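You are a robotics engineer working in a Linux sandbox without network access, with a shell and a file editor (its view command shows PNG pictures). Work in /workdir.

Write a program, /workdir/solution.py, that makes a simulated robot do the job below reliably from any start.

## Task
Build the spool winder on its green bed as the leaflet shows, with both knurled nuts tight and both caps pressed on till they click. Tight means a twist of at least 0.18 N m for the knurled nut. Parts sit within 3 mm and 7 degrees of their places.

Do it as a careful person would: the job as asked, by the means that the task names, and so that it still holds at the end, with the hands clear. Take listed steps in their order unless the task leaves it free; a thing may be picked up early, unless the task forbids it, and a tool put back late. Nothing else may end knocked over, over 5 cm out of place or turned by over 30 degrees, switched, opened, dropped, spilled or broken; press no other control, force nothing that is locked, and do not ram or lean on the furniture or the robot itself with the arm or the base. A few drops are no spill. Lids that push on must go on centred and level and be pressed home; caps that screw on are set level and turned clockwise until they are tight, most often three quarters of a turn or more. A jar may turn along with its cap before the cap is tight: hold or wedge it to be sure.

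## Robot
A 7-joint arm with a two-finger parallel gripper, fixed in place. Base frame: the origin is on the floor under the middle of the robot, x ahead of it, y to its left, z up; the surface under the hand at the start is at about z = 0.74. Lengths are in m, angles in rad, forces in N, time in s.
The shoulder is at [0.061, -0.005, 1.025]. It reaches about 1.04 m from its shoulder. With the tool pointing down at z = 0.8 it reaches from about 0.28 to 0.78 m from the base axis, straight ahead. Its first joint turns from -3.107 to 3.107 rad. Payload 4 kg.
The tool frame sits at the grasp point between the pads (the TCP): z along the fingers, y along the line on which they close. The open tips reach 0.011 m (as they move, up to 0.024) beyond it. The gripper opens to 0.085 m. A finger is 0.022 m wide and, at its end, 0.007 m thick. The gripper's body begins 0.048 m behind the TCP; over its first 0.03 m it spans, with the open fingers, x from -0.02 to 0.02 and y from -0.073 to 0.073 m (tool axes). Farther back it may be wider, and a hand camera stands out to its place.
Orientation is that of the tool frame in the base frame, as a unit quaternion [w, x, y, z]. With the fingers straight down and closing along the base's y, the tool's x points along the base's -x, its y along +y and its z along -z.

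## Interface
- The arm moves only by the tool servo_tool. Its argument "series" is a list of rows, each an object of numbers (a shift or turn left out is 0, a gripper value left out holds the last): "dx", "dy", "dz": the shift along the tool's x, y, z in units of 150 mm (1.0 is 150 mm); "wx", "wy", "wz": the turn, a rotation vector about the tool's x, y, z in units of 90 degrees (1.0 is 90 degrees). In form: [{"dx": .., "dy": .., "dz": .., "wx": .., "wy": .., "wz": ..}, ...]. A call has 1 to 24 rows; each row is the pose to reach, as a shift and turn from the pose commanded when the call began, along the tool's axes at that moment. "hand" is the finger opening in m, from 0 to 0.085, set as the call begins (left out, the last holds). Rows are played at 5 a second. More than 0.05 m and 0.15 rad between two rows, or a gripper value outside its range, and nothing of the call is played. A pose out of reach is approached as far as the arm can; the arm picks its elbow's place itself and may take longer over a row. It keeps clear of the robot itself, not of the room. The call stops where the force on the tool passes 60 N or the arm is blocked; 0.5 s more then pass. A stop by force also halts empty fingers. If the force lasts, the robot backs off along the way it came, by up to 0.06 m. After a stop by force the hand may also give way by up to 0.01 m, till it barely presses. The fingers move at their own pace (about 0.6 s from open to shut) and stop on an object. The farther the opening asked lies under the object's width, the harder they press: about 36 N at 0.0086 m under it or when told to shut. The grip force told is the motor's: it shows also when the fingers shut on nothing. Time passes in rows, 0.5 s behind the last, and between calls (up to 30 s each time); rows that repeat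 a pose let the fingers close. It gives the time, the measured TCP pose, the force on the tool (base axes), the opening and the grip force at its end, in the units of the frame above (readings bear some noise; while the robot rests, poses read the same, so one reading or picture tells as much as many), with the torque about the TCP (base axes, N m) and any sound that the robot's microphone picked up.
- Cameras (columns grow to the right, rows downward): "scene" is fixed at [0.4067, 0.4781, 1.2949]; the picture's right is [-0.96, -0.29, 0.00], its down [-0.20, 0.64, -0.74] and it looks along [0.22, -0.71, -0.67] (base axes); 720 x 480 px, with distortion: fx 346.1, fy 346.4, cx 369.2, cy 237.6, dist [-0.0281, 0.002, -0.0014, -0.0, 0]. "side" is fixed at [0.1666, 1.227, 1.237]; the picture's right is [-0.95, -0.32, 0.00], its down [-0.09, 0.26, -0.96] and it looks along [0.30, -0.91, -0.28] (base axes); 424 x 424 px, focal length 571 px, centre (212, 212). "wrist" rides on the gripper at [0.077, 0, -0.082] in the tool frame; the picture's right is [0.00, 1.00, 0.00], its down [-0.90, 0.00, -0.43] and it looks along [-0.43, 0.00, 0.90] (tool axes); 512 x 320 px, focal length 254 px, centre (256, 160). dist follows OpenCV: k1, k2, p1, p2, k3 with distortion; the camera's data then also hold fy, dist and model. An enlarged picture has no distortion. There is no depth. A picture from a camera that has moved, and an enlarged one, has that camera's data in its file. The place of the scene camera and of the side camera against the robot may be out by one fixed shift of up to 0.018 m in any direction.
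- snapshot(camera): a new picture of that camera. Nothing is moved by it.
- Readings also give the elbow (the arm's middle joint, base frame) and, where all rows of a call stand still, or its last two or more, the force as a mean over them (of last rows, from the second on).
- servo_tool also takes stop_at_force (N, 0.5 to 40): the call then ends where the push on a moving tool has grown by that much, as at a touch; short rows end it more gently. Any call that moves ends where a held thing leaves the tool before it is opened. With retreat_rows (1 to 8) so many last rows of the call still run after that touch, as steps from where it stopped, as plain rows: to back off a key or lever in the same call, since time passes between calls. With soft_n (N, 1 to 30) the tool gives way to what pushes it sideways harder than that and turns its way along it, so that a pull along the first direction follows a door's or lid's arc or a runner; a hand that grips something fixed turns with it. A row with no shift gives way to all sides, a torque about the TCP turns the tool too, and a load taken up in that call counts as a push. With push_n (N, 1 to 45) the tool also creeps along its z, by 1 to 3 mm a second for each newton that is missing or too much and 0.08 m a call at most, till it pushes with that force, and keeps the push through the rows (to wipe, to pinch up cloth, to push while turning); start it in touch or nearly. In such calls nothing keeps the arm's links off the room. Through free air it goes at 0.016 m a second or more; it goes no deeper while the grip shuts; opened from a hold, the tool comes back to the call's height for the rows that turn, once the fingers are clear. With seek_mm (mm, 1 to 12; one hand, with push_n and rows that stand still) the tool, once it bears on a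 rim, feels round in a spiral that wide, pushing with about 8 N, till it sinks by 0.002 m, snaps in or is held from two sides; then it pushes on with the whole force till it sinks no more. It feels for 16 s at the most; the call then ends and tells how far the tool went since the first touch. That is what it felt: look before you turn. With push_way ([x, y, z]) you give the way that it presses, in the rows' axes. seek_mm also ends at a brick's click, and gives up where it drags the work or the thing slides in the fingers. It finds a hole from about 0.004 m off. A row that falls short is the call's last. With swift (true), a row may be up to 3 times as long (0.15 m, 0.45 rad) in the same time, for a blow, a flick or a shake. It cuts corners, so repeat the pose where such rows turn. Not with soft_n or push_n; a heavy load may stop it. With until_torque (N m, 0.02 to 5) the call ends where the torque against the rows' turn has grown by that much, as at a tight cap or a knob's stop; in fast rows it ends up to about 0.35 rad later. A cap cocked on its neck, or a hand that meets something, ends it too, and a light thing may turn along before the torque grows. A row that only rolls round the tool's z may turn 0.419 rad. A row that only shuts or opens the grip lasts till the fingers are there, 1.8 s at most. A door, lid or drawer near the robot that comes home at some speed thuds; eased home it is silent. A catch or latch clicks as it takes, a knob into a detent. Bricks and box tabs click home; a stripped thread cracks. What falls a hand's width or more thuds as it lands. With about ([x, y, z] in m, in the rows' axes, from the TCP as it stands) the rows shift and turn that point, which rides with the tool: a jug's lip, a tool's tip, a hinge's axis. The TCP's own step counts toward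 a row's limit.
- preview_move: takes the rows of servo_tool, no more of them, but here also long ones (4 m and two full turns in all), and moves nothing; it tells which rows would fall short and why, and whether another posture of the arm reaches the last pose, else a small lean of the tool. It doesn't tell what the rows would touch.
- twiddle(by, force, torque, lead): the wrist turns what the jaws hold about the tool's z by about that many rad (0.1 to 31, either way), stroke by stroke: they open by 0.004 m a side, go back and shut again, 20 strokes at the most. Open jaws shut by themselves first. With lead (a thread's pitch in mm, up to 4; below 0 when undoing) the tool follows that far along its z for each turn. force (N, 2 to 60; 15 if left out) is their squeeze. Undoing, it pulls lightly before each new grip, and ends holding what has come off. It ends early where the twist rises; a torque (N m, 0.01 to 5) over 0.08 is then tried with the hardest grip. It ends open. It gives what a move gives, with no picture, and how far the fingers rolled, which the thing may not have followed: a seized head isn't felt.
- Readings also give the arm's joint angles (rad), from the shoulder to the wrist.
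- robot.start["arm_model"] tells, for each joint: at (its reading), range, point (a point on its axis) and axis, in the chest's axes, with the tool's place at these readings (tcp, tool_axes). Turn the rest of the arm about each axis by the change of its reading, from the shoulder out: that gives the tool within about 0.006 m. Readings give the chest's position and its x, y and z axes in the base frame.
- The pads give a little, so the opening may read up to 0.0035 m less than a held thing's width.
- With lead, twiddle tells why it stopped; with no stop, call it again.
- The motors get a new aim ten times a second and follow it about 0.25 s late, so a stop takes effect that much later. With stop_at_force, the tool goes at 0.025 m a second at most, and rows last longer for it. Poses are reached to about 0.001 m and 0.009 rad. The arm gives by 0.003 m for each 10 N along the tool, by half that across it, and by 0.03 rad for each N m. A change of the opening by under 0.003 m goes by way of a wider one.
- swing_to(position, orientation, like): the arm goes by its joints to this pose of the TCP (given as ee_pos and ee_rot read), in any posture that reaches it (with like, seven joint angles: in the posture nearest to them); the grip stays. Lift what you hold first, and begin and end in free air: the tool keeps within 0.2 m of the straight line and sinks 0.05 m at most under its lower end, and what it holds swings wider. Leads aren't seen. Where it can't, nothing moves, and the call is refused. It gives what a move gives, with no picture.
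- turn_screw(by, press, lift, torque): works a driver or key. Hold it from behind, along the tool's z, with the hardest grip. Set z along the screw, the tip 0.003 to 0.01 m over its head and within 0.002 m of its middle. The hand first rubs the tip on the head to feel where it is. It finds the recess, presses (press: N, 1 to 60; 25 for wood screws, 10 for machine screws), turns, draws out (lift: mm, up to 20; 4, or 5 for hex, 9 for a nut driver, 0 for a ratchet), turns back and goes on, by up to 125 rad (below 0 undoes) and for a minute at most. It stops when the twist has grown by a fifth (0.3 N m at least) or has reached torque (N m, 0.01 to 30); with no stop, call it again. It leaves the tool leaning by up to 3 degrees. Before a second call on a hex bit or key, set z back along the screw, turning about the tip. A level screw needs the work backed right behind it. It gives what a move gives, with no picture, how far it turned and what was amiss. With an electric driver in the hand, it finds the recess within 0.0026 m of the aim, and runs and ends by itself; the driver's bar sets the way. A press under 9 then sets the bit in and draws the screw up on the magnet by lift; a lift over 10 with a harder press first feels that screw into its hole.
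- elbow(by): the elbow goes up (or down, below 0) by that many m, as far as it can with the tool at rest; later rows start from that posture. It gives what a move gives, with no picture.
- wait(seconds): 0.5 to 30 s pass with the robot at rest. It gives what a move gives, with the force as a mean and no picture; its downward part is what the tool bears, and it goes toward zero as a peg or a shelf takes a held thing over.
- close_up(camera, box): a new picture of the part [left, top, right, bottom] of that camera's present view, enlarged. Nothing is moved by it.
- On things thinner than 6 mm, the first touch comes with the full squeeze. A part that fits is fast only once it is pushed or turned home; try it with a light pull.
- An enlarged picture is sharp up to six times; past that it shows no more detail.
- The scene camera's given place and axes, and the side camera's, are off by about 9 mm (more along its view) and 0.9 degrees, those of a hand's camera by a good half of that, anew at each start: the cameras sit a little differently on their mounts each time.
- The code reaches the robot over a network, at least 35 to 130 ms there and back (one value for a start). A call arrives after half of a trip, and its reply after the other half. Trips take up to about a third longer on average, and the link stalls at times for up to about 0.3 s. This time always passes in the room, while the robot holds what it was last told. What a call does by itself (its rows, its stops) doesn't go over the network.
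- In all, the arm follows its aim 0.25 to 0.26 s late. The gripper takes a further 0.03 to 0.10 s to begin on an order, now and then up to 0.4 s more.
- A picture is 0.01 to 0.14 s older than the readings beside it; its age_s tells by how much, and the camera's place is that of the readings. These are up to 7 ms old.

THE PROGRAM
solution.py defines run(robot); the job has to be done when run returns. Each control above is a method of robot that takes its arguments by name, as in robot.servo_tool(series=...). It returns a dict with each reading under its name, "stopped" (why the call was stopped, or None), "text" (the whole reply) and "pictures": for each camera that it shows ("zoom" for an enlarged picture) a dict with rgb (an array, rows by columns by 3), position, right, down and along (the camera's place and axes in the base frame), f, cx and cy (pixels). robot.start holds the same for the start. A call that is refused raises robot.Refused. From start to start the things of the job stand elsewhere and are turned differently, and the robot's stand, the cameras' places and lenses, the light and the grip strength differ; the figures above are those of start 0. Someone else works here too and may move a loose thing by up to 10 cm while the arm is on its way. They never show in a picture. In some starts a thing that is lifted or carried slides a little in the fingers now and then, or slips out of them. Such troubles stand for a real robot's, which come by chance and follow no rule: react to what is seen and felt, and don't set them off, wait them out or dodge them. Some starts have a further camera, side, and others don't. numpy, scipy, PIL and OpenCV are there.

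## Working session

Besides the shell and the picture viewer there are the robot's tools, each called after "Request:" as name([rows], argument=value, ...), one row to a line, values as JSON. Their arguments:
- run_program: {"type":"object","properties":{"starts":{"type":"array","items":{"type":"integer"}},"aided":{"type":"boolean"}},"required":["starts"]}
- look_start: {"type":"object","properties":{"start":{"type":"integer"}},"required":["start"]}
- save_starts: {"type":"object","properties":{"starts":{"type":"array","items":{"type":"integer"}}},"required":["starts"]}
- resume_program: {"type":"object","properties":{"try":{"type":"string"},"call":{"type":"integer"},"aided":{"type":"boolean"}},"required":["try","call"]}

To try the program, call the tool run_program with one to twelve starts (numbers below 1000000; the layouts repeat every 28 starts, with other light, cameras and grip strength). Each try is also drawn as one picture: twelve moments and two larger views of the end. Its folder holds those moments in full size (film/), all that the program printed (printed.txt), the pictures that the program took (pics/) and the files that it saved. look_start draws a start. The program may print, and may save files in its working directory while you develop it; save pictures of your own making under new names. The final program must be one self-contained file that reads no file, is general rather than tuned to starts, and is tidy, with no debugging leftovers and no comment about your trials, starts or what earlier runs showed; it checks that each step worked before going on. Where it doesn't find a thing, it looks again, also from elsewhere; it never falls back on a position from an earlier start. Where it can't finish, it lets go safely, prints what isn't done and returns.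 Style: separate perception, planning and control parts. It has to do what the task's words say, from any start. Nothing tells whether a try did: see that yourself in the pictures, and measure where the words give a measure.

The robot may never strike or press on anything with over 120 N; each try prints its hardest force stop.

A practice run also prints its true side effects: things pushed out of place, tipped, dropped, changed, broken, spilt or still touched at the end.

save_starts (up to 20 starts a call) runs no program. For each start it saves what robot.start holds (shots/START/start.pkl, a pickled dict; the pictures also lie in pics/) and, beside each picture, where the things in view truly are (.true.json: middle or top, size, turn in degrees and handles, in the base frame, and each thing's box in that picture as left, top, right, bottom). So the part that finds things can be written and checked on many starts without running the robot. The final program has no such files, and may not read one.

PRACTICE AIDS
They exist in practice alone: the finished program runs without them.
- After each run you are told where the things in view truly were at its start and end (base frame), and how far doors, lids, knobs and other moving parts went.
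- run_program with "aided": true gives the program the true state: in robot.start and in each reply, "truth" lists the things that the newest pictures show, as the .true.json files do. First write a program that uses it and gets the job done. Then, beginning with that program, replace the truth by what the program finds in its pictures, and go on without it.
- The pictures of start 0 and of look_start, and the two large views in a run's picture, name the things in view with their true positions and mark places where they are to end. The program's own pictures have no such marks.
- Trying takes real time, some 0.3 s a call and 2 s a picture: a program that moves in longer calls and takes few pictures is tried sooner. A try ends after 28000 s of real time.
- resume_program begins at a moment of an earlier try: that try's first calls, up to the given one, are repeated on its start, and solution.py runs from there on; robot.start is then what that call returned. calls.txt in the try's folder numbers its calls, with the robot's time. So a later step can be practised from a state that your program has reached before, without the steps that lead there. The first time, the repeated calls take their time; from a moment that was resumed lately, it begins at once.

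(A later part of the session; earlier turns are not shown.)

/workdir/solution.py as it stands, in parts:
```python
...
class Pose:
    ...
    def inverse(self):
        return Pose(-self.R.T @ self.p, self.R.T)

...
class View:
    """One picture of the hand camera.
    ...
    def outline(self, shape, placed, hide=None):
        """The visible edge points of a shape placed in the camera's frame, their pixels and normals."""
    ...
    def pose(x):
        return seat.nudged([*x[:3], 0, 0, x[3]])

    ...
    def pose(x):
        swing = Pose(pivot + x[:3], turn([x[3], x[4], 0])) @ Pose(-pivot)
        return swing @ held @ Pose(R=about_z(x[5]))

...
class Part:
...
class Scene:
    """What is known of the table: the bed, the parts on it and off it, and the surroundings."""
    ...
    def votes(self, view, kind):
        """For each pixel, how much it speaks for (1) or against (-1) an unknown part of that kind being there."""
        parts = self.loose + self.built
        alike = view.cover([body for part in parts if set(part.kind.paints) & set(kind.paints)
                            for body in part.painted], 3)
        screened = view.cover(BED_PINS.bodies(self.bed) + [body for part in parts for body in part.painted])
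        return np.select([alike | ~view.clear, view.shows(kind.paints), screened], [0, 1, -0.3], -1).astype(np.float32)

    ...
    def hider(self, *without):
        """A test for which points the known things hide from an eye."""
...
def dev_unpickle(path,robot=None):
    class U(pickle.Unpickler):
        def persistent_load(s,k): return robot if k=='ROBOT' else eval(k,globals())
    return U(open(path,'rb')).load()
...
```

```bash
cd /workdir; cd runs; grep -v "  id\| id " 024_start1/log.txt | sed -n '1,400p' | grep -A400 "===== medium" | cut -c1-190 | head -90; for s in 2 9 21 22; do echo $s; grep "END crank h\|END thread\|END bare\|END spool c\|END crank c" 024_start$s/log.txt | cut -c1-100; grep -c elbow 024_start$s/log.txt; done
```

```text
[160 #98] ===== medium gear
[169 #102]   measure medium gear d [-0.2   0.24  0.  ] -0.0 s0.95 p0.83 err[-1  0  0] y0 t0
[171 #103]  grasp heading -150 tilt 16 lean 0 [-1.24 -0.   21.48]
[176 #106]   measure medium gear d [-0.15 -0.02  0.  ] 0.0 s0.90 p0.85 err[-1  0  0] y0 t0
[180 #110]   measure medium gear d [0.13 0.26 0.  ] 0.0 s0.90 p0.87 err[0 0 0] y0 t0
[180 #110]  gripped 0.0468 36.8 [-0.7 -0.3  0. ]
[188 #112]    >> stopped in row 24: the held thing left the tool; the commanded pose is now the measured one [-1.0, -0.8, -1.1] 0.0002
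[188 #112] TROUBLE it is not in the fingers
[188 #113]   truth [([0.564, 0.178, 0.769], -88.0, 0)] tool [0.53 0.12 0.85]
[220 #129]   elbow -0.10036737372933385 [ 0.15  0.79 -0.63  1.36  0.67  1.26  0.93]
[221 #130]    >> out of reach, approached as far as the arm can: row 1 [-0.3, 0.3, -0.6] 0.0852
[224 #131]   elbow -0.09505653869606577 [ 0.09  0.66 -0.6   1.6   0.67  0.98  1.65]
[225 #132]    >> out of reach, approached as far as the arm can: row 1 [-0.7, -0.8, -0.1] 0.0852
[225 #133] STUDY medium gear score 0.33 [564. 178. 763.] lean 158 err[ 0  0 -6] y10 t0
[245 #136]   measure medium gear d [-1.49 -0.87  0.  ] -0.4 s0.35 p0.79 err[-2 -1 -6] y9 t0
[245 #136] TROUBLE it is no longer where it was
[245 #137]   truth [([0.564, 0.178, 0.769], -88.0, 0)] tool [0.57 0.18 0.86]
[270 #149]   elbow 0.09455242376557879 [ 0.64  0.61  0.64  1.66 -0.65  0.94 -1.83]
[272 #150]    >> out of reach, approached as far as the arm can: row 1 [-0.2, 0.0, -0.1] 0.0853
[282 #155]   elbow -0.07630770210238279 [ 0.2   0.88 -0.5   1.11  0.48  1.44  0.35]
[284 #156]    >> out of reach, approached as far as the arm can: row 1 [0.4, 0.1, -0.4] 0.0853
[289 #159]   elbow -0.07911017573217803 [ 0.15  0.64 -0.51  1.59  0.6   0.95  1.71]
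[290 #160]    >> out of reach, approached as far as the arm can: row 1 [-0.6, 0.1, 0.5] 0.0853
[290 #161] STUDY medium gear score 0.32 [563. 179. 763.] lean 161 err[-1  1 -6] y3 t0
[305 #164]   measure medium gear d [2.66 3.75 0.  ] -0.4 s0.33 p0.35 err[ 1  5 -6] y3 t0
[305 #164] TROUBLE it is no longer where it was
[305 #165]   truth [([0.564, 0.178, 0.769], -88.0, 0)] tool [0.55 0.2  0.86]
[348 #186]   elbow -0.07663870116311504 [ 0.17  0.63 -0.47  1.6   0.59  0.94  1.72]
[349 #187]    >> out of reach, approached as far as the arm can: row 1 [0.9, -0.3, 1.0] 0.0854
[349 #188] STUDY medium gear score 0.32 [563. 178. 763.] lean 160 err[-1  0 -6] y-4 t0
[368 #192]   measure medium gear d [ 2.96 -0.26  0.  ] 0.0 s0.28 p0.82 err[ 2  0 -6] y-4 t0
[368 #192] TROUBLE it is no longer where it was
[368 #193]   truth [([0.564, 0.178, 0.769], -88.0, 0)] tool [0.56 0.19 0.85]
[393 #206]   elbow 0.08235511533282239 [ 0.59  0.59  0.56  1.67 -0.61  0.92 -1.84]
[394 #207]    >> out of reach, approached as far as the arm can: row 1 [-0.3, 0.3, 0.0] 0.0851
[409 #214]   elbow -0.08557133513462369 [ 0.14  0.64 -0.52  1.6   0.61  0.95  1.7 ]
[410 #215]    >> out of reach, approached as far as the arm can: row 1 [0.1, -0.1, -0.3] 0.0851
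[410 #216] STUDY medium gear score 0.32 [562. 178. 765.] lean 156 err[-2  0 -4] y3 t0
[425 #217]   elbow -0.0939436393364483 [ 0.08  0.72 -0.55  1.59  0.61  0.91  2.17]
[426 #218]    >> out of reach, approached as far as the arm can: row 1 [0.0, 0.3, 0.2] 0.0851
[428 #220]   measure medium gear d [ 2.92 -1.04  0.  ] 0.3 s0.33 p0.75 err[ 1 -1 -4] y3 t0
[428 #220] TROUBLE it is no longer where it was
[428 #221]   truth [([0.564, 0.178, 0.769], -88.0, 0)] tool [0.56 0.18 0.86]
[448 #231]   elbow 0.08104952726648576 [ 0.84  0.46  0.67  1.62 -0.15  0.99 -0.67]
[449 #232]    >> out of reach, approached as far as the arm can: row 1 [-0.3, -0.2, 0.1] 0.0853
[451 #233]   elbow 0.08350665785308162 [ 0.65  0.62  0.6   1.48 -0.37  1.16 -1.35]
[452 #234]    >> out of reach, approached as far as the arm can: row 1 [0.4, 0.5, -0.9] 0.0853
[456 #235]   elbow 0.07966805975598194 [ 0.59  0.59  0.55  1.66 -0.59  0.91 -1.87]
[457 #236]    >> out of reach, approached as far as the arm can: row 1 [0.5, -0.3, 0.2] 0.0853
[472 #243]   elbow -0.09619443811916303 [ 0.1   0.67 -0.6   1.59  0.67  0.99  1.66]
[473 #244]    >> out of reach, approached as far as the arm can: row 1 [0.2, -0.1, 0.1] 0.0853
[473 #245] STUDY medium gear score 0.31 [562. 179. 765.] lean 155 err[-2  1 -4] y5 t0
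[489 #248]   measure medium gear d [-2.95 -0.06  0.  ] -1.1 s0.37 p0.74 err[-5  1 -4] y3 t0
[489 #248] TROUBLE it is no longer where it was
[489 #249]   truth [([0.564, 0.178, 0.769], -88.0, 0)] tool [0.56 0.18 0.85]
[513 #261]   elbow 0.0818726843092173 [ 0.59  0.6   0.56  1.65 -0.6   0.92 -1.87]
[514 #262]    >> out of reach, approached as far as the arm can: row 1 [-0.2, -0.1, 0.1] 0.0851
[529 #269]   elbow -0.09575512451185725 [ 0.1   0.66 -0.59  1.59  0.66  0.99  1.67]
[531 #270]    >> out of reach, approached as far as the arm can: row 1 [-0.8, -0.3, 0.6] 0.0851
[531 #271] STUDY medium gear score 0.31 [561. 178. 766.] lean 151 err[-3  0 -3] y-0 t0
[547 #274]   measure medium gear d [ 4.62 -1.22  0.  ] -0.5 s0.29 p0.88 err[ 2 -1 -3] y-1 t0
[547 #274] TROUBLE it is no longer where it was
[547 #275]   truth [([0.564, 0.178, 0.769], -88.0, 0)] tool [0.57 0.18 0.85]
[573 #288]   elbow 0.0841842722641434 [ 0.6   0.6   0.58  1.67 -0.62  0.92 -1.84]
[574 #289]    >> out of reach, approached as far as the arm can: row 1 [-0.2, -0.5, -0.4] 0.0851
[589 #296]   elbow -0.08200562536766301 [ 0.14  0.64 -0.52  1.6   0.6   0.96  1.71]
[590 #297]    >> out of reach, approached as far as the arm can: row 1 [-0.2, 0.8, 0.0] 0.0851
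[590 #298] STUDY medium gear score 0.31 [562. 178. 763.] lean 157 err[-2  0 -6] y-3 t0
[610 #303]   measure medium gear d [-1.1   1.54  0.  ] 1.1 s0.44 p0.76 err[-3  1 -6] y-2 t0
[610 #303] TROUBLE it is no longer where it was
[610 #304]   truth [([0.564, 0.178, 0.769], -88.0, 0)] tool [0.55 0.17 0.86]
[624 #312]   elbow 0.07820571808800905 [ 0.63  0.61  0.56  1.47 -0.35  1.16 -1.36]
[625 #313]    >> out of reach, approached as far as the arm can: row 1 [-0.4, -0.4, 0.1] 0.0853
[628 #314]   elbow 0.08013875050399323 [ 0.59  0.59  0.56  1.67 -0.6   0.91 -1.86]
[629 #315]    >> out of reach, approached as far as the arm can: row 1 [0.1, -0.1, -0.2] 0.0853
[644 #322]   elbow -0.10208369732186905 [ 0.09  0.67 -0.62  1.59  0.68  1.    1.64]
[646 #323]    >> out of reach, approached as far as the arm can: row 1 [0.2, -0.4, -0.1] 0.0853
[646 #324] STUDY medium gear score 0.35 [563. 179. 770.] lean 9 err[-1  1  1] y-1 t0
[663 #327]   elbow 0.0756905511117563 [ 0.65  0.84  0.48  1.3  -0.27  1.19 -0.69]
[664 #328]    >> out of reach, approached as far as the arm can: row 1 [0.1, 1.4, -0.2] 0.0853
[666 #330]   measure medium gear d [-0.64 -0.2   0.  ] 0.7 s0.44 p0.81 err[-1  0  1] y-1 t0
[666 #330] TROUBLE it is no longer where it was
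[666 #331]   truth [([0.564, 0.178, 0.769], -88.0, 0)] tool [0.57 0.18 0.85]
[685 #342]   elbow 0.09044821523106444 [ 0.62  0.61  0.6   1.67 -0.64  0.93 -1.83]
[686 #343]    >> out of reach, approached as far as the arm can: row 1 [1.3, 0.0, -0.3] 0.0852
[702 #351]   elbow -0.07608034497365357 [ 0.16  0.63 -0.49  1.59  0.59  0.95  1.72]
[704 #352]    >> out of reach, approached as far as the arm can: row 1 [-0.5, -0.4, 0.4] 0.0852
[704 #353] STUDY medium gear score 0.33 [562. 179. 766.] lean 156 err[-2  1 -3] y4 t0
[716 #354]   elbow -0.0806797358044288 [ 0.09  0.79 -0.47  1.42  0.4   1.05  2.06]
[717 #355]    >> out of reach, approached as far as the arm can: row 1 [-1.1, 0.5, -0.3] 0.0852
2
[1271 #560] END crank handle [23.  1. 76.] yaw 1 tilt 1
[1271 #560] END bare spool [95. -0. 58.] yaw -139 tilt 0
[1271 #560] END thread guide [67. 67. 46.] yaw 1 tilt 0
[1271 #560] END crank cap [ 0. -0. 74.] yaw -179 tilt 0
[1271 #560] END spool cap [94. -0. 86.] yaw -78 tilt 0
4
9
[1328 #636] END crank handle [23.  0. 76.] yaw -0 tilt 1
[1328 #636] END bare spool [95.  0. 58.] yaw 39 tilt 0
[1328 #636] END thread guide [67. 67. 46.] yaw 1 tilt 0
[1328 #636] END crank cap [ 0.  0. 74.] yaw -62 tilt 0
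[1328 #636] END spool cap [95.  0. 86.] yaw -128 tilt 0
7
21
[1242 #560] END crank handle [23. -0. 76.] yaw -0 tilt 1
[1242 #560] END bare spool [94.  1. 58.] yaw 146 tilt 0
[1242 #560] END thread guide [67. 67. 46.] yaw -1 tilt 0
[1242 #560] END crank cap [-0. -0. 74.] yaw 87 tilt 0
[1242 #560] END spool cap [94. -0. 86.] yaw 71 tilt 0
8
22
[1144 #512] END crank handle [24. -1. 76.] yaw 1 tilt 1
[1144 #512] END bare spool [95. -1. 58.] yaw 97 tilt 0
[1144 #512] END thread guide [67. 66. 46.] yaw -1 tilt 0
[1144 #512] END crank cap [ 1. -1. 74.] yaw -155 tilt 0
[1144 #512] END spool cap [95. -1. 86.] yaw 145 tilt 0
2
```

```bash
cd /workdir/runs; grep -A22 "===== crank h" 024_start16/log.txt | cut -c1-200; tail -12 024_start16/log.txt | cut -c1-200
```

```text
[988 #399] ===== crank handle
[1001 #405]   measure crank handle d [-0.71  0.32  0.  ] 0.3 s0.79 p0.93 err[0 0 0] y0 t0
[1003 #406]  grasp heading -9 tilt 24 lean 0 [ 4.02  0.   14.82]
[1008 #409]   measure crank handle d [ 0.26 -0.05  0.  ] -1.1 s0.83 p0.97 err[0 0 0] y-1 t0
[1010 #412]   measure crank handle d [0.24 0.75 0.  ] -0.8 s0.74 p0.98 err[1 1 0] y-2 t0
[1010 #412]  gripped 0.0732 32.0 [ 0.4 -0.9  2.5]
[1027 #418]   held crank handle d [-1.89  0.21  3.14] [ 0.2  -1.06 -0.58] s0.56 err[ 1  0 -1] y-2 t6 0.0732
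[1031 #420]    >> stopped in row 9: touch [-0.8, -0.2, 0.9] 0.0732
[1031 #420]  lowered [-0.7   0.    6.56] [-0.8 -0.2  0.9]
[1032 #421]    >> stopped in row 4: touch [-0.1, -1.1, 0.4] 0.0732
[1032 #421]  lowered [-0.6   0.    6.56] [-0.1 -1.1  0.4]
[1041 #422]    >> mean force: [-0.64, -1.15, 6.79] | the tool went since the first touch: [-0.0032, -0.0037, -0.0101] | stopped in row 3: it sank and bears again, or is held from two sides; the comman
[1042 #423]  lowered [-3.95 -3.55 -3.23] [ 0.   0.8 -0.1]
[1048 #428]   seated crank handle d [-0.12  0.    1.26] 6.8 s0.39 p0.86 err[2 3 2] y4 t6
[1058 #434]   elbow 0.07942532936650903 [ 0.5   0.63  0.57  1.43 -0.37  1.19 -1.24]
[1059 #435]    >> out of reach, approached as far as the arm can: row 1 [-0.5, -0.3, -0.1] 0.0851
[1076 #444] STUDY crank handle score 0.57 [582. 114. 785.] lean 173 err[  1   3 -30] y0 t6
[1092 #447]   measure crank handle d [-0.14 -0.19  0.  ] 0.1 s0.90 p0.88 err[  1   3 -30] y0 t6
[1099 #448]  grasp heading -87 tilt 173 lean 173 [-0.   -0.   14.61]
[1104 #451]   measure crank handle d [ 0.22 -0.32  0.  ] -0.1 s0.93 p0.89 err[  1   3 -30] y0 t6
[1106 #453]   measure crank handle d [ 0.34 -0.04  0.  ] 0.1 s0.90 p0.87 err[  2   3 -30] y0 t6
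[1106 #453]  gripped 0.0267 31.8 [0.8 0.  0.2]
[1110 #454] TROUBLE there is no room to put it down
[1129 #473] END gear bridge [46.  0. 32.] yaw -0 tilt 0
[1129 #473] END spacer [-50.  -1.  20.] yaw -6 tilt 0
[1129 #473] END spacer [143.  -1.  20.] yaw 85 tilt 0
[1129 #473] END crank handle [25.  0. 75.] yaw 3 tilt 6
[1129 #473] END bare spool [388. 249.  20.] yaw -123 tilt 0
[1129 #473] END thread guide [68. 66. 46.] yaw -0 tilt 0
[1129 #473] END cone disc [138.  61.  17.] yaw 81 tilt 0
[1129 #473] END silk cone [283.  51.  37.] yaw 64 tilt 0
[1129 #473] END knurled nut [144.  -1.  43.] yaw -82 tilt 0
[1129 #473] END knurled nut [-50.  -1.  43.] yaw 15 tilt 0
[1129 #473] END crank cap [387. -62.   7.] yaw -137 tilt 0
[1129 #473] END spool cap [218.  68.   7.] yaw 3 tilt 0
```

```bash
cd /workdir/runs; ls 024_start1/study*.jpg | head -20; python3 -c "
import cv2,glob,numpy as np
fs=sorted(glob.glob('024_start1/study*.jpg'))[:2]+sorted(glob.glob('024_start16/study*.jpg'))
ims=[cv2.imread(f) for f in fs]; print(fs,[i.shape for i in ims])
cv2.imwrite('/tmp/m.jpg',np.vstack([cv2.resize(i,(1536,320)) for i in ims]))"; grep -v " id " 024_start1/log.txt | tail -45 | grep -v "elbow\|out of reach\|END" | cut -c1-180; grep -A14 "not in the fingers" 024_start9/log.txt | grep -v "elbow\|out of reach" | cut -c1-170
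```

```text
024_start1/study0133.jpg
024_start1/study0161.jpg
024_start1/study0188.jpg
024_start1/study0216.jpg
024_start1/study0245.jpg
024_start1/study0271.jpg
024_start1/study0298.jpg
024_start1/study0324.jpg
024_start1/study0353.jpg
024_start1/study0379.jpg
024_start1/study0410.jpg
024_start1/study0447.jpg
024_start1/study0482.jpg
['024_start1/study0133.jpg', '024_start1/study0161.jpg', '024_start16/study0213.jpg', '024_start16/study0444.jpg'] [(320, 1536, 3), (320, 1536, 3), (320, 1536, 3), (320, 1536, 3)]
[862 #424]   measure medium gear d [-0.39  0.09  0.  ] 0.1 s0.83 p0.88 err[-1  0 -1] y0 t0
[862 #424]  gripped 0.0467 37.0 [-0.4 -0.1 -0.2]
[871 #427]    >> stopped in row 7: the held thing left the tool; the commanded pose is now the measured one [0.7, 0.2, 0.4] 0.0
[871 #427] TROUBLE it is not in the fingers
[871 #428]   truth [([0.577, 0.104, 0.763], -175.0, 162)] tool [0.53 0.13 0.85]
[907 #447] STUDY medium gear score 0.62 [577. 103. 762.] lean 160 err[0 0 0] y3 t160
[924 #451]   measure medium gear d [-0.01  0.17  0.  ] -0.1 s0.98 p0.89 err[0 0 0] y2 t160
[934 #452]  grasp heading -133 tilt 152 lean 160 [-0.28 -0.   13.78]
[939 #455]   measure medium gear d [-0.17  0.12  0.  ] -0.1 s0.97 p0.90 err[-1  0  0] y2 t160
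[944 #460]   measure medium gear d [ 0.23 -0.35  0.  ] -1.2 s0.74 p0.91 err[0 1 0] y1 t161
[944 #460]  gripped 0.047 36.6 [0.3 0.5 0.5]
[948 #461]  park [0.49 0.37 0.76] lean 90
[951 #462]    >> heard: thud | stopped in row 9: the held thing left the tool; the commanded pose is now the measured one [0.0, 0.3, 0.5] 0.0
[951 #462] TROUBLE it is not in the fingers
[951 #463]   truth [([0.566, 0.151, 0.766], 133.0, 15)] tool [0.57 0.13 0.89]
[986 #482] STUDY medium gear score 0.67 [565. 152. 760.] lean 165 err[-1  1 -6] y-1 t15
[1015 #489]   measure medium gear d [-0.09  0.21  0.  ] 0.1 s0.94 p0.78 err[-1  1 -6] y-1 t15
[1035 #490]  grasp heading 153 tilt 141 lean 165 [-3.82 -0.   20.65]
[1040 #493]   measure medium gear d [0.09 0.09 0.  ] -0.0 s1.00 p0.76 err[-1  1 -6] y-1 t15
[1043 #496]   measure medium gear d [ 0.15 -0.07  0.  ] 0.2 s0.99 p0.75 err[-1  1 -6] y-1 t15
[1043 #496]  gripped 0.0466 36.2 [-0.6 -0.7 -0.1]
[1048 #497] TROUBLE there is no room to put it down
[1048 #498]   truth [([0.566, 0.151, 0.846], 133.0, 15)] tool [0.56 0.15 0.86]
[1053 #499]    >> stopped in row 18: touch [0.8, -0.4, 0.7] 0.0466
[479 #284] TROUBLE it is not in the fingers
[479 #285]   truth [([0.359, -0.179, 0.747], 79.0, 0), ([0.391, -0.539, 0.747], 62.0, 0)] tool [ 0.39 -0.53  0.82]
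[491 #294] id knurled nut 0.72 [ 0.39 -0.54] ['knurled nut 0.83 0.94', 'crank cap 0.69 0.45', 'thread guide 0.54 0.36'] -> knurled nut err[0 0 0] y0 t0
[505 #299]   measure knurled nut d [-0.13 -0.1   0.  ] -0.0 s0.80 p0.96 err[0 0 0] y0 t0
[507 #300]  grasp heading -120 tilt 16 lean 0 [ 0.69  0.   22.04]
[512 #303]   measure knurled nut d [-0.09 -0.22  0.  ] 0.0 s0.89 p0.96 err[0 0 0] y0 t0
[517 #308]   measure knurled nut d [-0.52  0.17  0.  ] -0.0 s0.84 p0.98 err[ 0 -1  0] y0 t0
[517 #308]  gripped 0.025 43.8 [ 1.1 -0.5  0.1]
[519 #309]  park [ 0.43 -0.17  0.74] lean 0
[526 #312]   held knurled nut d [-0.31 -0.01  0.43] [-0.  -0.1  0. ] s0.91 err[-1  0  0] y0 t0 0.025
[530 #315]    >> stopped in row 11: touch [0.3, 0.1, 0.1] 0.025
[539 #322]   measure knurled nut d [-0.33 -1.11  0.  ] -0.0 s0.87 p0.91 err[ 0 -1  0] y0 t0
[541 #323]  grasp heading 150 tilt 0 lean 0 [ 0.    0.   19.27]
[546 #326]   measure knurled nut d [-0.26  0.51  0.  ] -0.0 s0.81 p0.96 err[0 0 0] y0 t0
[551 #331]   measure knurled nut d [-0.97  0.12  0.  ] 0.0 s0.81 p0.98 err[-1  0  0] y0 t0
--
[1054 #455] TROUBLE it is not in the fingers
[1054 #456]   truth [([0.677, -0.416, 0.772], -94.0, 0)] tool [ 0.64 -0.31  0.88]
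[1063 #463] id thread guide 0.40 [ 0.68 -0.41] ['thread guide 0.60 0.78', 'crank cap 0.52 0.39', 'knurled nut 0.42 0.29'] -> thread guide err[0 1 2] y-1 t0
[1070 #466]   measure thread guide d [ 0.56 -1.05  0.  ] 0.3 s0.83 p0.40 err[0 0 2] y-1 t0
[1073 #468]  grasp heading 150 tilt 8 lean 0 [ 0.56  0.   14.71]
[1078 #471]   measure thread guide d [ 0.55 -0.62  0.  ] -1.8 s0.75 p0.67 err[ 1 -1  2] y-2 t0
[1080 #473]   measure thread guide d [0.25 0.56 0.  ] 1.7 s0.64 p0.82 err[ 1 -2  2] y-1 t0
[1080 #473]  gripped 0.013 43.4 [ 0.  -1.  -0.2]
[1087 #476]   held thread guide d [-1.13  0.    0.87] [ 0.11 -0.38 -0.44] s0.90 err[ 1 -1  1] y-1 t0 0.013
[1091 #479]  lowered [ 1.22 -0.01  1.24] [0.3 1.5 5.3]
[1097 #484]   seated thread guide d [-0.35 -0.42 -0.5 ] 0.2 s0.77 p0.70 err[-1  0 -1] y-1 t0
[1097 #484] ===== crank handle
[1104 #488]   measure crank handle d [0.45 0.07 0.  ] 0.1 s0.91 p0.93 err[0 0 0] y1 t0
[1105 #489]  grasp heading 167 tilt 0 lean 0 [ 0.    0.   20.61]
[1110 #492]   measure crank handle d [-0.35 -0.32  0.  ] -0.1 s0.82 p0.99 err[-1 -1  0] y0 t0
```

View /tmp/m.jpg

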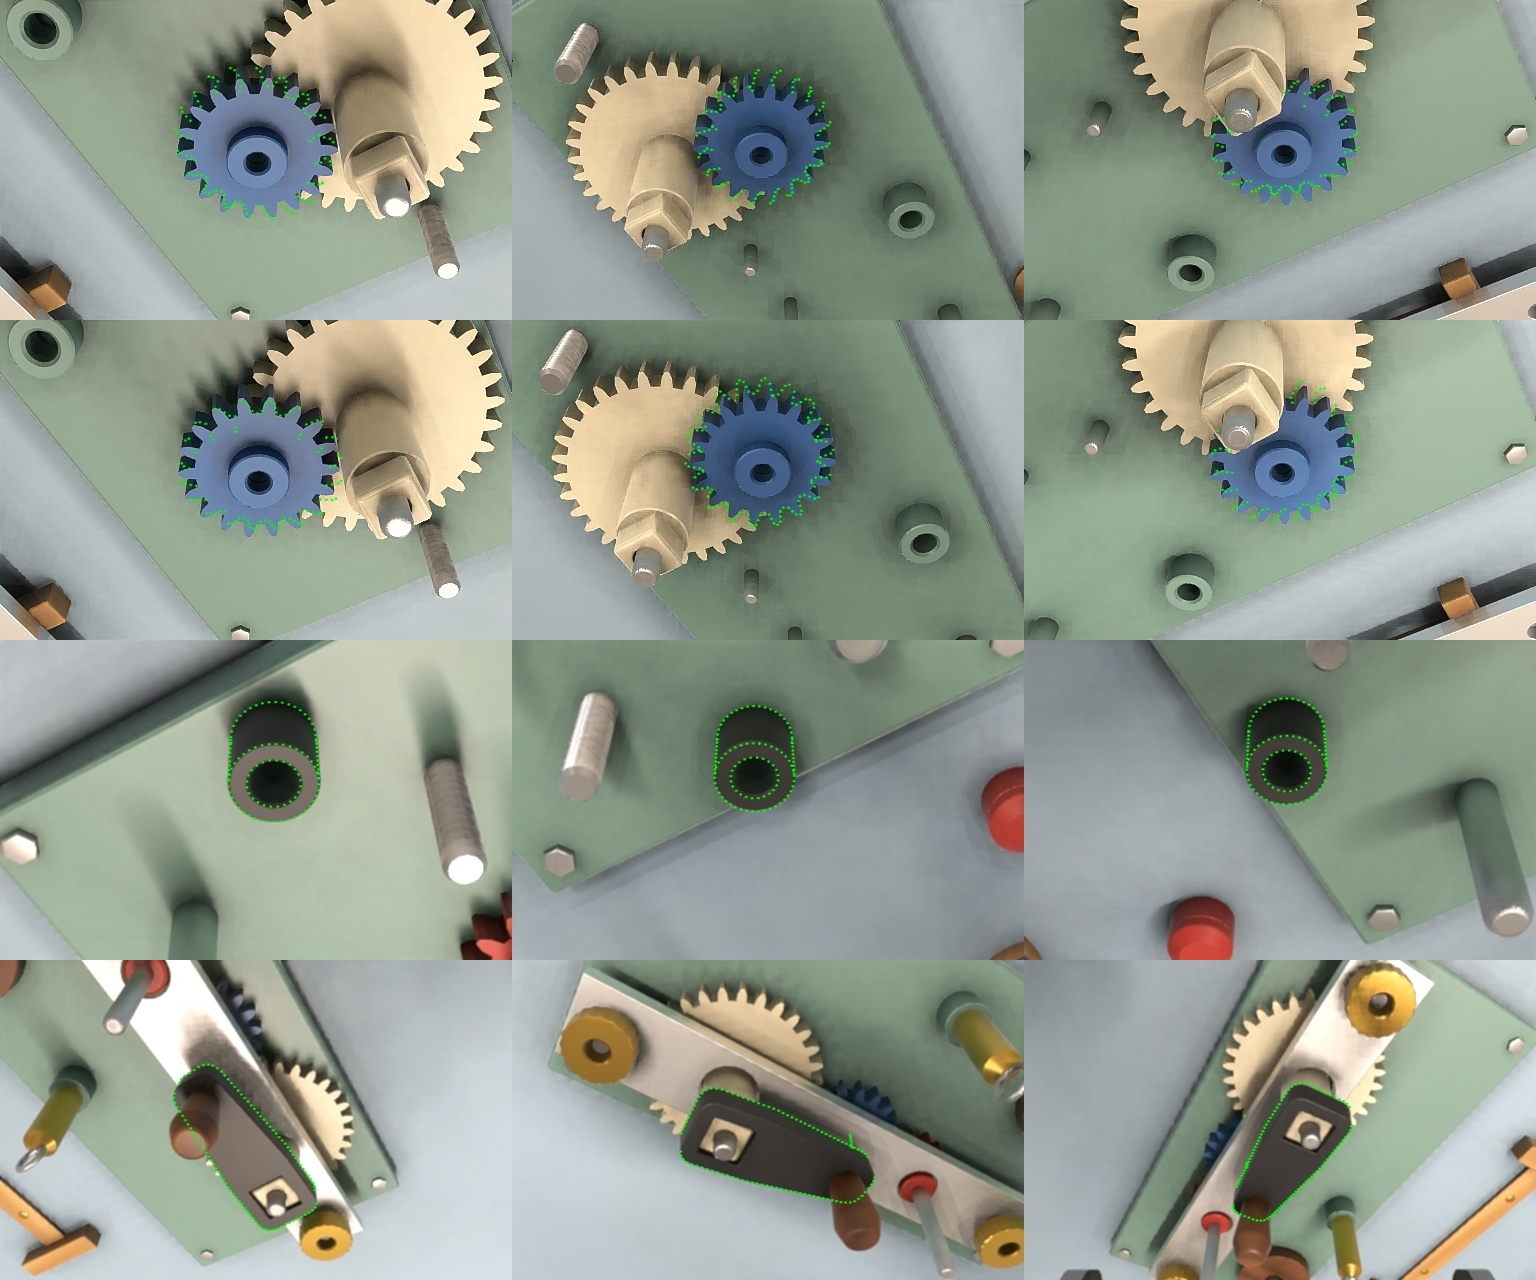

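```bash
cd /workdir/runs; grep -v " id \|elbow\|out of reach" 024_start1/log.txt | awk -F'[][ ]' '$2>700 && $2<872' | cut -c1-170; echo; for d in 01[89]_* 02[014]_*; do [ -f $d/log.txt ] && awk -v d=$d '/=====/{k=$4" "$5} /left the tool/{print d,k,$0} /  held/{s=$0; sub(/.* d \[/,"",s); sub(/\].*/,"",s); n=split(s,a," "); if (a[1]^2+a[3]^2>4) print d,$0}' $d/log.txt | sed 's/the commanded pose is now the measured one//' | cut -c1-170; done
```

```text
[704 #353] STUDY medium gear score 0.33 [562. 179. 766.] lean 156 err[-2  1 -3] y4 t0
[719 #357]   measure medium gear d [-2.97  0.12  0.  ] -1.3 s0.36 p0.75 err[-4  1 -3] y3 t0
[719 #357] TROUBLE it is no longer where it was
[719 #358]   truth [([0.564, 0.178, 0.769], -88.0, 0)] tool [0.56 0.18 0.85]
[760 #379] STUDY medium gear score 0.32 [562. 178. 766.] lean 166 err[-2  0 -3] y3 t0
[776 #384]   measure medium gear d [0.88 0.12 0.  ] -1.0 s0.48 p0.68 err[-1  0 -3] y2 t0
[791 #385]  grasp heading -26 tilt 158 lean 166 [ 0.63  0.   20.22]
[796 #388]   measure medium gear d [-0.25 -0.06  0.  ] -0.2 s0.42 p0.34 err[-1  0 -3] y2 t0
[796 #388] TROUBLE it is no longer where it was
[796 #389]   truth [([0.564, 0.178, 0.769], -88.0, 0)] tool [0.56 0.18 0.79]
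[837 #410] STUDY medium gear score 0.57 [563. 178. 768.] lean 0 err[-1  0 -1] y0 t0
[850 #415]   measure medium gear d [-0.11 -0.2   0.  ] 0.0 s0.91 p0.85 err[-1  0 -1] y0 t0
[852 #416]  grasp heading 172 tilt 8 lean 0 [ 0.63  0.   20.22]
[857 #419]   measure medium gear d [ 0.33 -0.18  0.  ] 0.0 s0.84 p0.86 err[ 0 -1 -1] y0 t0
[862 #424]   measure medium gear d [-0.39  0.09  0.  ] 0.1 s0.83 p0.88 err[-1  0 -1] y0 t0
[862 #424]  gripped 0.0467 37.0 [-0.4 -0.1 -0.2]
[871 #427]    >> stopped in row 7: the held thing left the tool; the commanded pose is now the measured one [0.7, 0.2, 0.4] 0.0
[871 #427] TROUBLE it is not in the fingers
[871 #428]   truth [([0.577, 0.104, 0.763], -175.0, 162)] tool [0.53 0.13 0.85]

018_start10 medium gear [176 #108]    >> heard: thud | stopped in row 22: the held thing left the tool;  [0.6, -1.7, -0.1] 0.0001
018_start10 gear bridge [415 #251]    >> stopped in row 8: the held thing left the tool;  [1.4, 0.3, 0.1] 0.0
018_start10 [1250 #423]   held knurled nut d [-0.37  0.03 -3.28] [-0.13 -0.28  0.  ] s0.91 err[ 0  0 -4] y0 t0 0.0249
018_start10 [1396 #479]   held knurled nut d [-3.04  0.34 -2.  ] [ 0.03 -9.68  0.  ] s0.44 err[ 1  1 -4] y0 t0 0.0246
018_start10 [1541 #535]   held knurled nut d [-2.05  0.04 -2.59] [-0.02 -4.55 -0.  ] s0.74 err[ 0  1 -4] y0 t0 0.0247
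018_start10 [1694 #590]   held knurled nut d [ 0.2  -0.1  -2.58] [-0.11  0.16  0.  ] s0.91 err[-1  0 -3] y0 t1 0.0249
018_start26 cone disc [502 #282]    >> stopped in row 1: the held thing left the tool;  [0.1, 0.4, -0.1] 0.0
018_start7 spacer  [301 #187]    >> heard: thud | stopped in row 16: the held thing left the tool;  [-0.5, -1.5, -0.7] 0.0
018_start7 knurled nut [507 #312]    >> heard: thud | stopped in row 18: the held thing left the tool;  [0.3, -0.5, 0.2] 0.0
024_start1 medium gear [188 #112]    >> stopped in row 24: the held thing left the tool;  [-1.0, -0.8, -1.1] 0.0002
024_start1 medium gear [871 #427]    >> stopped in row 7: the held thing left the tool;  [0.7, 0.2, 0.4] 0.0
024_start1 medium gear [951 #462]    >> heard: thud | stopped in row 9: the held thing left the tool;  [0.0, 0.3, 0.5] 0.0
024_start16 [279 #167]   held spacer d [-1.64  0.01  1.63] [-0.06 -0.55 -0.  ] s0.77 err[1 1 1] y0 t2 0.017
024_start16 spacer  [323 #193]    >> stopped in row 21: the held thing left the tool;  [-0.4, -0.1, -2.0] 0.0002
024_start16 [393 #230]   held spacer d [-1.89 -0.03  1.85] [-0.12 -1.35 -0.  ] s0.64 err[1 0 0] y0 t0 0.0166
024_start16 [1027 #418]   held crank handle d [-1.89  0.21  3.14] [ 0.2  -1.06 -0.58] s0.56 err[ 1  0 -1] y-2 t6 0.0732
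024_start22 [1127 #498]   held spool cap d [ 1.22  0.1  -1.9 ] [ 0.04 -3.92  0.  ] s0.97 err[ 0  0 -1] y0 t0 0.017
024_start9 [267 #168]   held spacer d [ 2.04  0.04 -2.  ] [0.04 0.09 0.  ] s0.98 err[ 0  0 -1] y0 t0 0.0169
024_start9 knurled nut [479 #284]    >> stopped in row 3: the held thing left the tool;  [0.2, -0.5, 2.9] 0.0001
024_start9 thread guide [1054 #455]    >> stopped in row 14: the held thing left the tool;  [1.9, 1.5, 0.8] 0.0
```

```bash
cd /workdir; cat > dev/studies.py <<'EOF'
exec(open('/workdir/solution.py').read())
import sys,glob
def load_study(f):
    d=dev_unpickle(f); bed,loose,built,stands=d['things']
    sc=Scene(bed); sc.loose,sc.built,sc.stands=loose,built,stands
    views=[View(v['pic'],v['mount'],v['tool'],v['opening'],v['tint']) for v in d['views']]
    return d,sc,views
def picture(d,sc,views,pose,votes=None):
    ims=[]
    for i,v in enumerate(views):
        im=np.ascontiguousarray(v.rgb[...,::-1]).copy()
        if votes is not None: im[votes[i]>0]=(im[votes[i]>0]*0.6+np.array([100,0,100])).astype(np.uint8)
        for p in v.outline(d['kind'].shape,v.camera.inverse()@pose,sc.hider())[1]: cv2.circle(im,(int(p[0]*16),int(p[1]*16)),14,(0,255,0),-1,cv2.LINE_AA,4)
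        ims.append(im)
    while len(ims)<3: ims.append(0*im)
    return np.hstack(ims)
def error(d,pose):
    t=d['truth']; k=d['kind']
    if t is None: return 0,0
    lean=np.degrees(pose.lean); dl=abs(lean-t['tilt'])
    if k.reversible: dl=min(dl,abs(180-lean-t['tilt']))
    return np.linalg.norm(Part(k,pose).middle-t['centre'])*1e3,dl
EOF
cat > /tmp/t.py <<'EOF'
exec(open('/workdir/dev/studies.py').read())
for f in sorted(glob.glob('runs/*/study*.pkl')):
    d=dev_unpickle(f); print(f,d['kind'].name,len(d['views']),d['truth'] and d['truth']['tilt'],'%.0f %.0f'%error(d,d['pose']))
EOF
python3 /tmp/t.py
```

```text
runs/022_start13/study0097.pkl large gear 3 0 1 0
runs/022_start13/study0104.pkl large gear 3 0 314 115
runs/022_start13/study0170.pkl medium gear 3 90 1 0
runs/022_start13/study0207.pkl medium gear 3 90 1 0
runs/022_start13/study0240.pkl medium gear 3 90 1 0
runs/022_start13/study0273.pkl medium gear 3 90 1 0
runs/022_start13/study0305.pkl medium gear 3 90 1 0
runs/022_start13/study0339.pkl medium gear 3 90 1 0
runs/022_start13/study0374.pkl medium gear 3 90 1 0
runs/022_start13/study0429.pkl medium gear 3 90 1 0
runs/022_start13/study0437.pkl spindle gear 3 102 2 1
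runs/022_start13/study0682.pkl gear bridge 3 7 1 0
runs/022_start13/study0747.pkl knurled nut 3 90 1 1
runs/022_start3/study0147.pkl medium gear 3 90 1 0
runs/022_start3/study0182.pkl medium gear 3 90 6 0
runs/022_start3/study0220.pkl medium gear 3 90 1 0
runs/022_start3/study0255.pkl medium gear 3 90 1 1
runs/022_start3/study0287.pkl medium gear 3 90 1 0
runs/022_start3/study0322.pkl medium gear 3 90 1 0
runs/022_start3/study0355.pkl medium gear 3 90 1 0
runs/022_start3/study0409.pkl medium gear 3 90 1 0
runs/022_start3/study0464.pkl spacer 3 0 409 84
runs/022_start3/study0587.pkl gear bridge 3 41 1 0
runs/022_start3/study0601.pkl gear bridge 3 41 1 0
runs/022_start3/study0616.pkl gear bridge 3 41 1 0
runs/022_start3/study0631.pkl gear bridge 3 41 14 30
runs/022_start3/study0645.pkl gear bridge 3 41 29 27
runs/022_start3/study0658.pkl gear bridge 3 41 17 1
runs/022_start3/study0673.pkl gear bridge 3 41 1 0
runs/022_start3/study0709.pkl gear bridge 3 41 6 12
runs/022_start3/study0717.pkl knurled nut 3 180 1 1
runs/022_start3/study0752.pkl knurled nut 3 90 1 1
runs/024_start1/study0133.pkl medium gear 3 0 6 158
runs/024_start1/study0161.pkl medium gear 3 0 6 161
runs/024_start1/study0188.pkl medium gear 3 0 6 160
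runs/024_start1/study0216.pkl medium gear 3 0 4 156
runs/024_start1/study0245.pkl medium gear 3 0 4 155
runs/024_start1/study0271.pkl medium gear 3 0 4 151
runs/024_start1/study0298.pkl medium gear 3 0 6 157
runs/024_start1/study0324.pkl medium gear 3 0 2 9
runs/024_start1/study0353.pkl medium gear 3 0 4 156
runs/024_start1/study0379.pkl medium gear 3 0 3 166
runs/024_start1/study0410.pkl medium gear 3 0 1 0
runs/024_start1/study0447.pkl medium gear 3 160 1 0
runs/024_start1/study0482.pkl medium gear 3 15 7 150
runs/024_start16/study0213.pkl spacer 3 0 1 0
runs/024_start16/study0444.pkl crank handle 3 6 30 167
runs/024_start2/study0265.pkl gear bridge 3 0 4 43
runs/024_start2/study0277.pkl gear bridge 3 0 9 54
runs/024_start2/study0291.pkl gear bridge 3 0 5 44
runs/024_start2/study0302.pkl gear bridge 3 0 0 0
runs/024_start9/study0388.pkl knurled nut 3 0 0 0
```

```bash
cd /workdir; grep -A32 "===== gear bridge" runs/024_start2/log.txt | grep -v "elbow\|out of reach" | cut -c1-150; grep -B3 "STUDY" runs/024_start9/log.txt | cut -c1-150; cat > /tmp/t.py <<'EOF'
exec(open('/workdir/dev/studies.py').read())
rows=[]
for f in ['022_start13/study0097','024_start2/study0265','024_start2/study0302','022_start3/study0645']:
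    d,sc,views=load_study('runs/%s.pkl'%f); rows.append(picture(d,sc,views,d['pose'],[sc.votes(v,d['kind']) for v in views]))
cv2.imwrite('/tmp/m.jpg',np.vstack(rows))
EOF
python3 /tmp/t.py
```

```text
[368 #219] ===== gear bridge
[374 #222]   measure gear bridge d [-0.07 -0.5   0.  ] 0.1 s1.00 p0.46 err[1 0 0] y0 t0
[376 #223]  grasp heading 90 tilt 0 lean 0 [ 0.    0.   16.07]
[381 #226]   measure gear bridge d [ 0.   -0.02  0.  ] 0.0 s0.99 p0.72 err[1 0 0] y0 t0
[385 #230]   measure gear bridge d [ 0.92 -0.21  0.  ] -0.0 s0.97 p0.40 err[1 0 0] y0 t0
[385 #230]  gripped 0.0339 26.7 [ 0.7  0.1 -0.9]
[391 #233]   held gear bridge d [-0.25  0.05  0.61] [-0.02 -0.4   0.12] s0.97 err[1 0 0] y0 t0 0.0339
[397 #236]    >> stopped in row 18: touch [-0.6, 0.8, -0.2] 0.0339
[397 #236]  lowered [ 1.21 -0.8  15.56] [-0.6  0.8 -0.2]
[398 #237]    >> stopped in row 3: touch [0.0, -0.7, 0.7] 0.0339
[398 #237]  lowered [ 1.41 -0.65 15.56] [ 0.  -0.7  0.7]
[402 #238]    >> mean force: [-1.42, 0.18, 4.23] | the tool went since the first touch: [0.0004, 0.0016, -0.0077] | stopped in row 3: it sank and bear
[403 #239]    >> stopped in row 4: touch [-0.1, -0.1, 1.0] 0.0339
[403 #239]  lowered [1.79 0.95 7.66] [-0.1 -0.1  1. ]
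[409 #241]    >> stopped in row 3: touch [-3.0, -0.7, 1.8] 0.0339
[409 #241]  lowered [2.22 0.42 7.56] [-3.  -0.7  1.8]
[418 #242]    >> mean force: [-1.38, -0.16, 5.77] | the tool went since the first touch: [-0.0035, 0.0, -0.0083] | stopped in row 3: it sank and bears
[419 #243]  lowered [-0.7   0.91 -0.51] [-1.1  0.9  4.3]
[425 #248]   seated gear bridge d [-0.33  0.54  0.03] -0.3 s1.00 p0.36 err[0 0 0] y-0 t0
[458 #265] STUDY gear bridge score 0.13 [ 527. -160.  769.] lean 43 err[-3  0 -3] y180 t0
[486 #277] STUDY gear bridge score 0.18 [ 526. -158.  764.] lean 54 err[-4  2 -8] y180 t0
[518 #291] STUDY gear bridge score 0.07 [ 527. -160.  768.] lean 44 err[-3  0 -4] y180 t0
[543 #302] STUDY gear bridge score 0.28 [ 530. -160.  772.] lean 0 err[0 0 0] y-0 t0
[543 #302] ===== knurled nut
[556 #307]   measure knurled nut d [-0.37  0.05  0.  ] -0.0 s0.82 p0.92 err[1 1 0] y0 t0
[558 #308]  grasp heading 120 tilt 0 lean 0 [ 0.    0.   19.27]
[563 #311]   measure knurled nut d [-0.12  0.13  0.  ] 0.0 s0.79 p0.96 err[1 1 0] y0 t0
[566 #315]   measure knurled nut d [ 0.02 -0.16  0.  ] -0.0 s0.77 p0.98 err[1 1 0] y0 t0
[566 #315]  gripped 0.0255 27.0 [-0.6 -0.1  0.7]
[761 #367]    >> stopped in row 9: the torque grew by the amount asked; the commanded pose is now the measured one [0.8, -0.9, 0.1] 0.0247
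[761 #367]  tight? 0.3 -0.1887985879421752 [-0.04, 0.07, -0.06]
[766 #372]   seated knurled nut d [ 0.19  0.06 -0.4 ] 0.0 s0.77 p0.25 err[0 0 0] y0 t0
[795 #388] STUDY knurled nut score 0.75 [530. -64. 783.] lean 0 err[0 0 0] y0 t0
```

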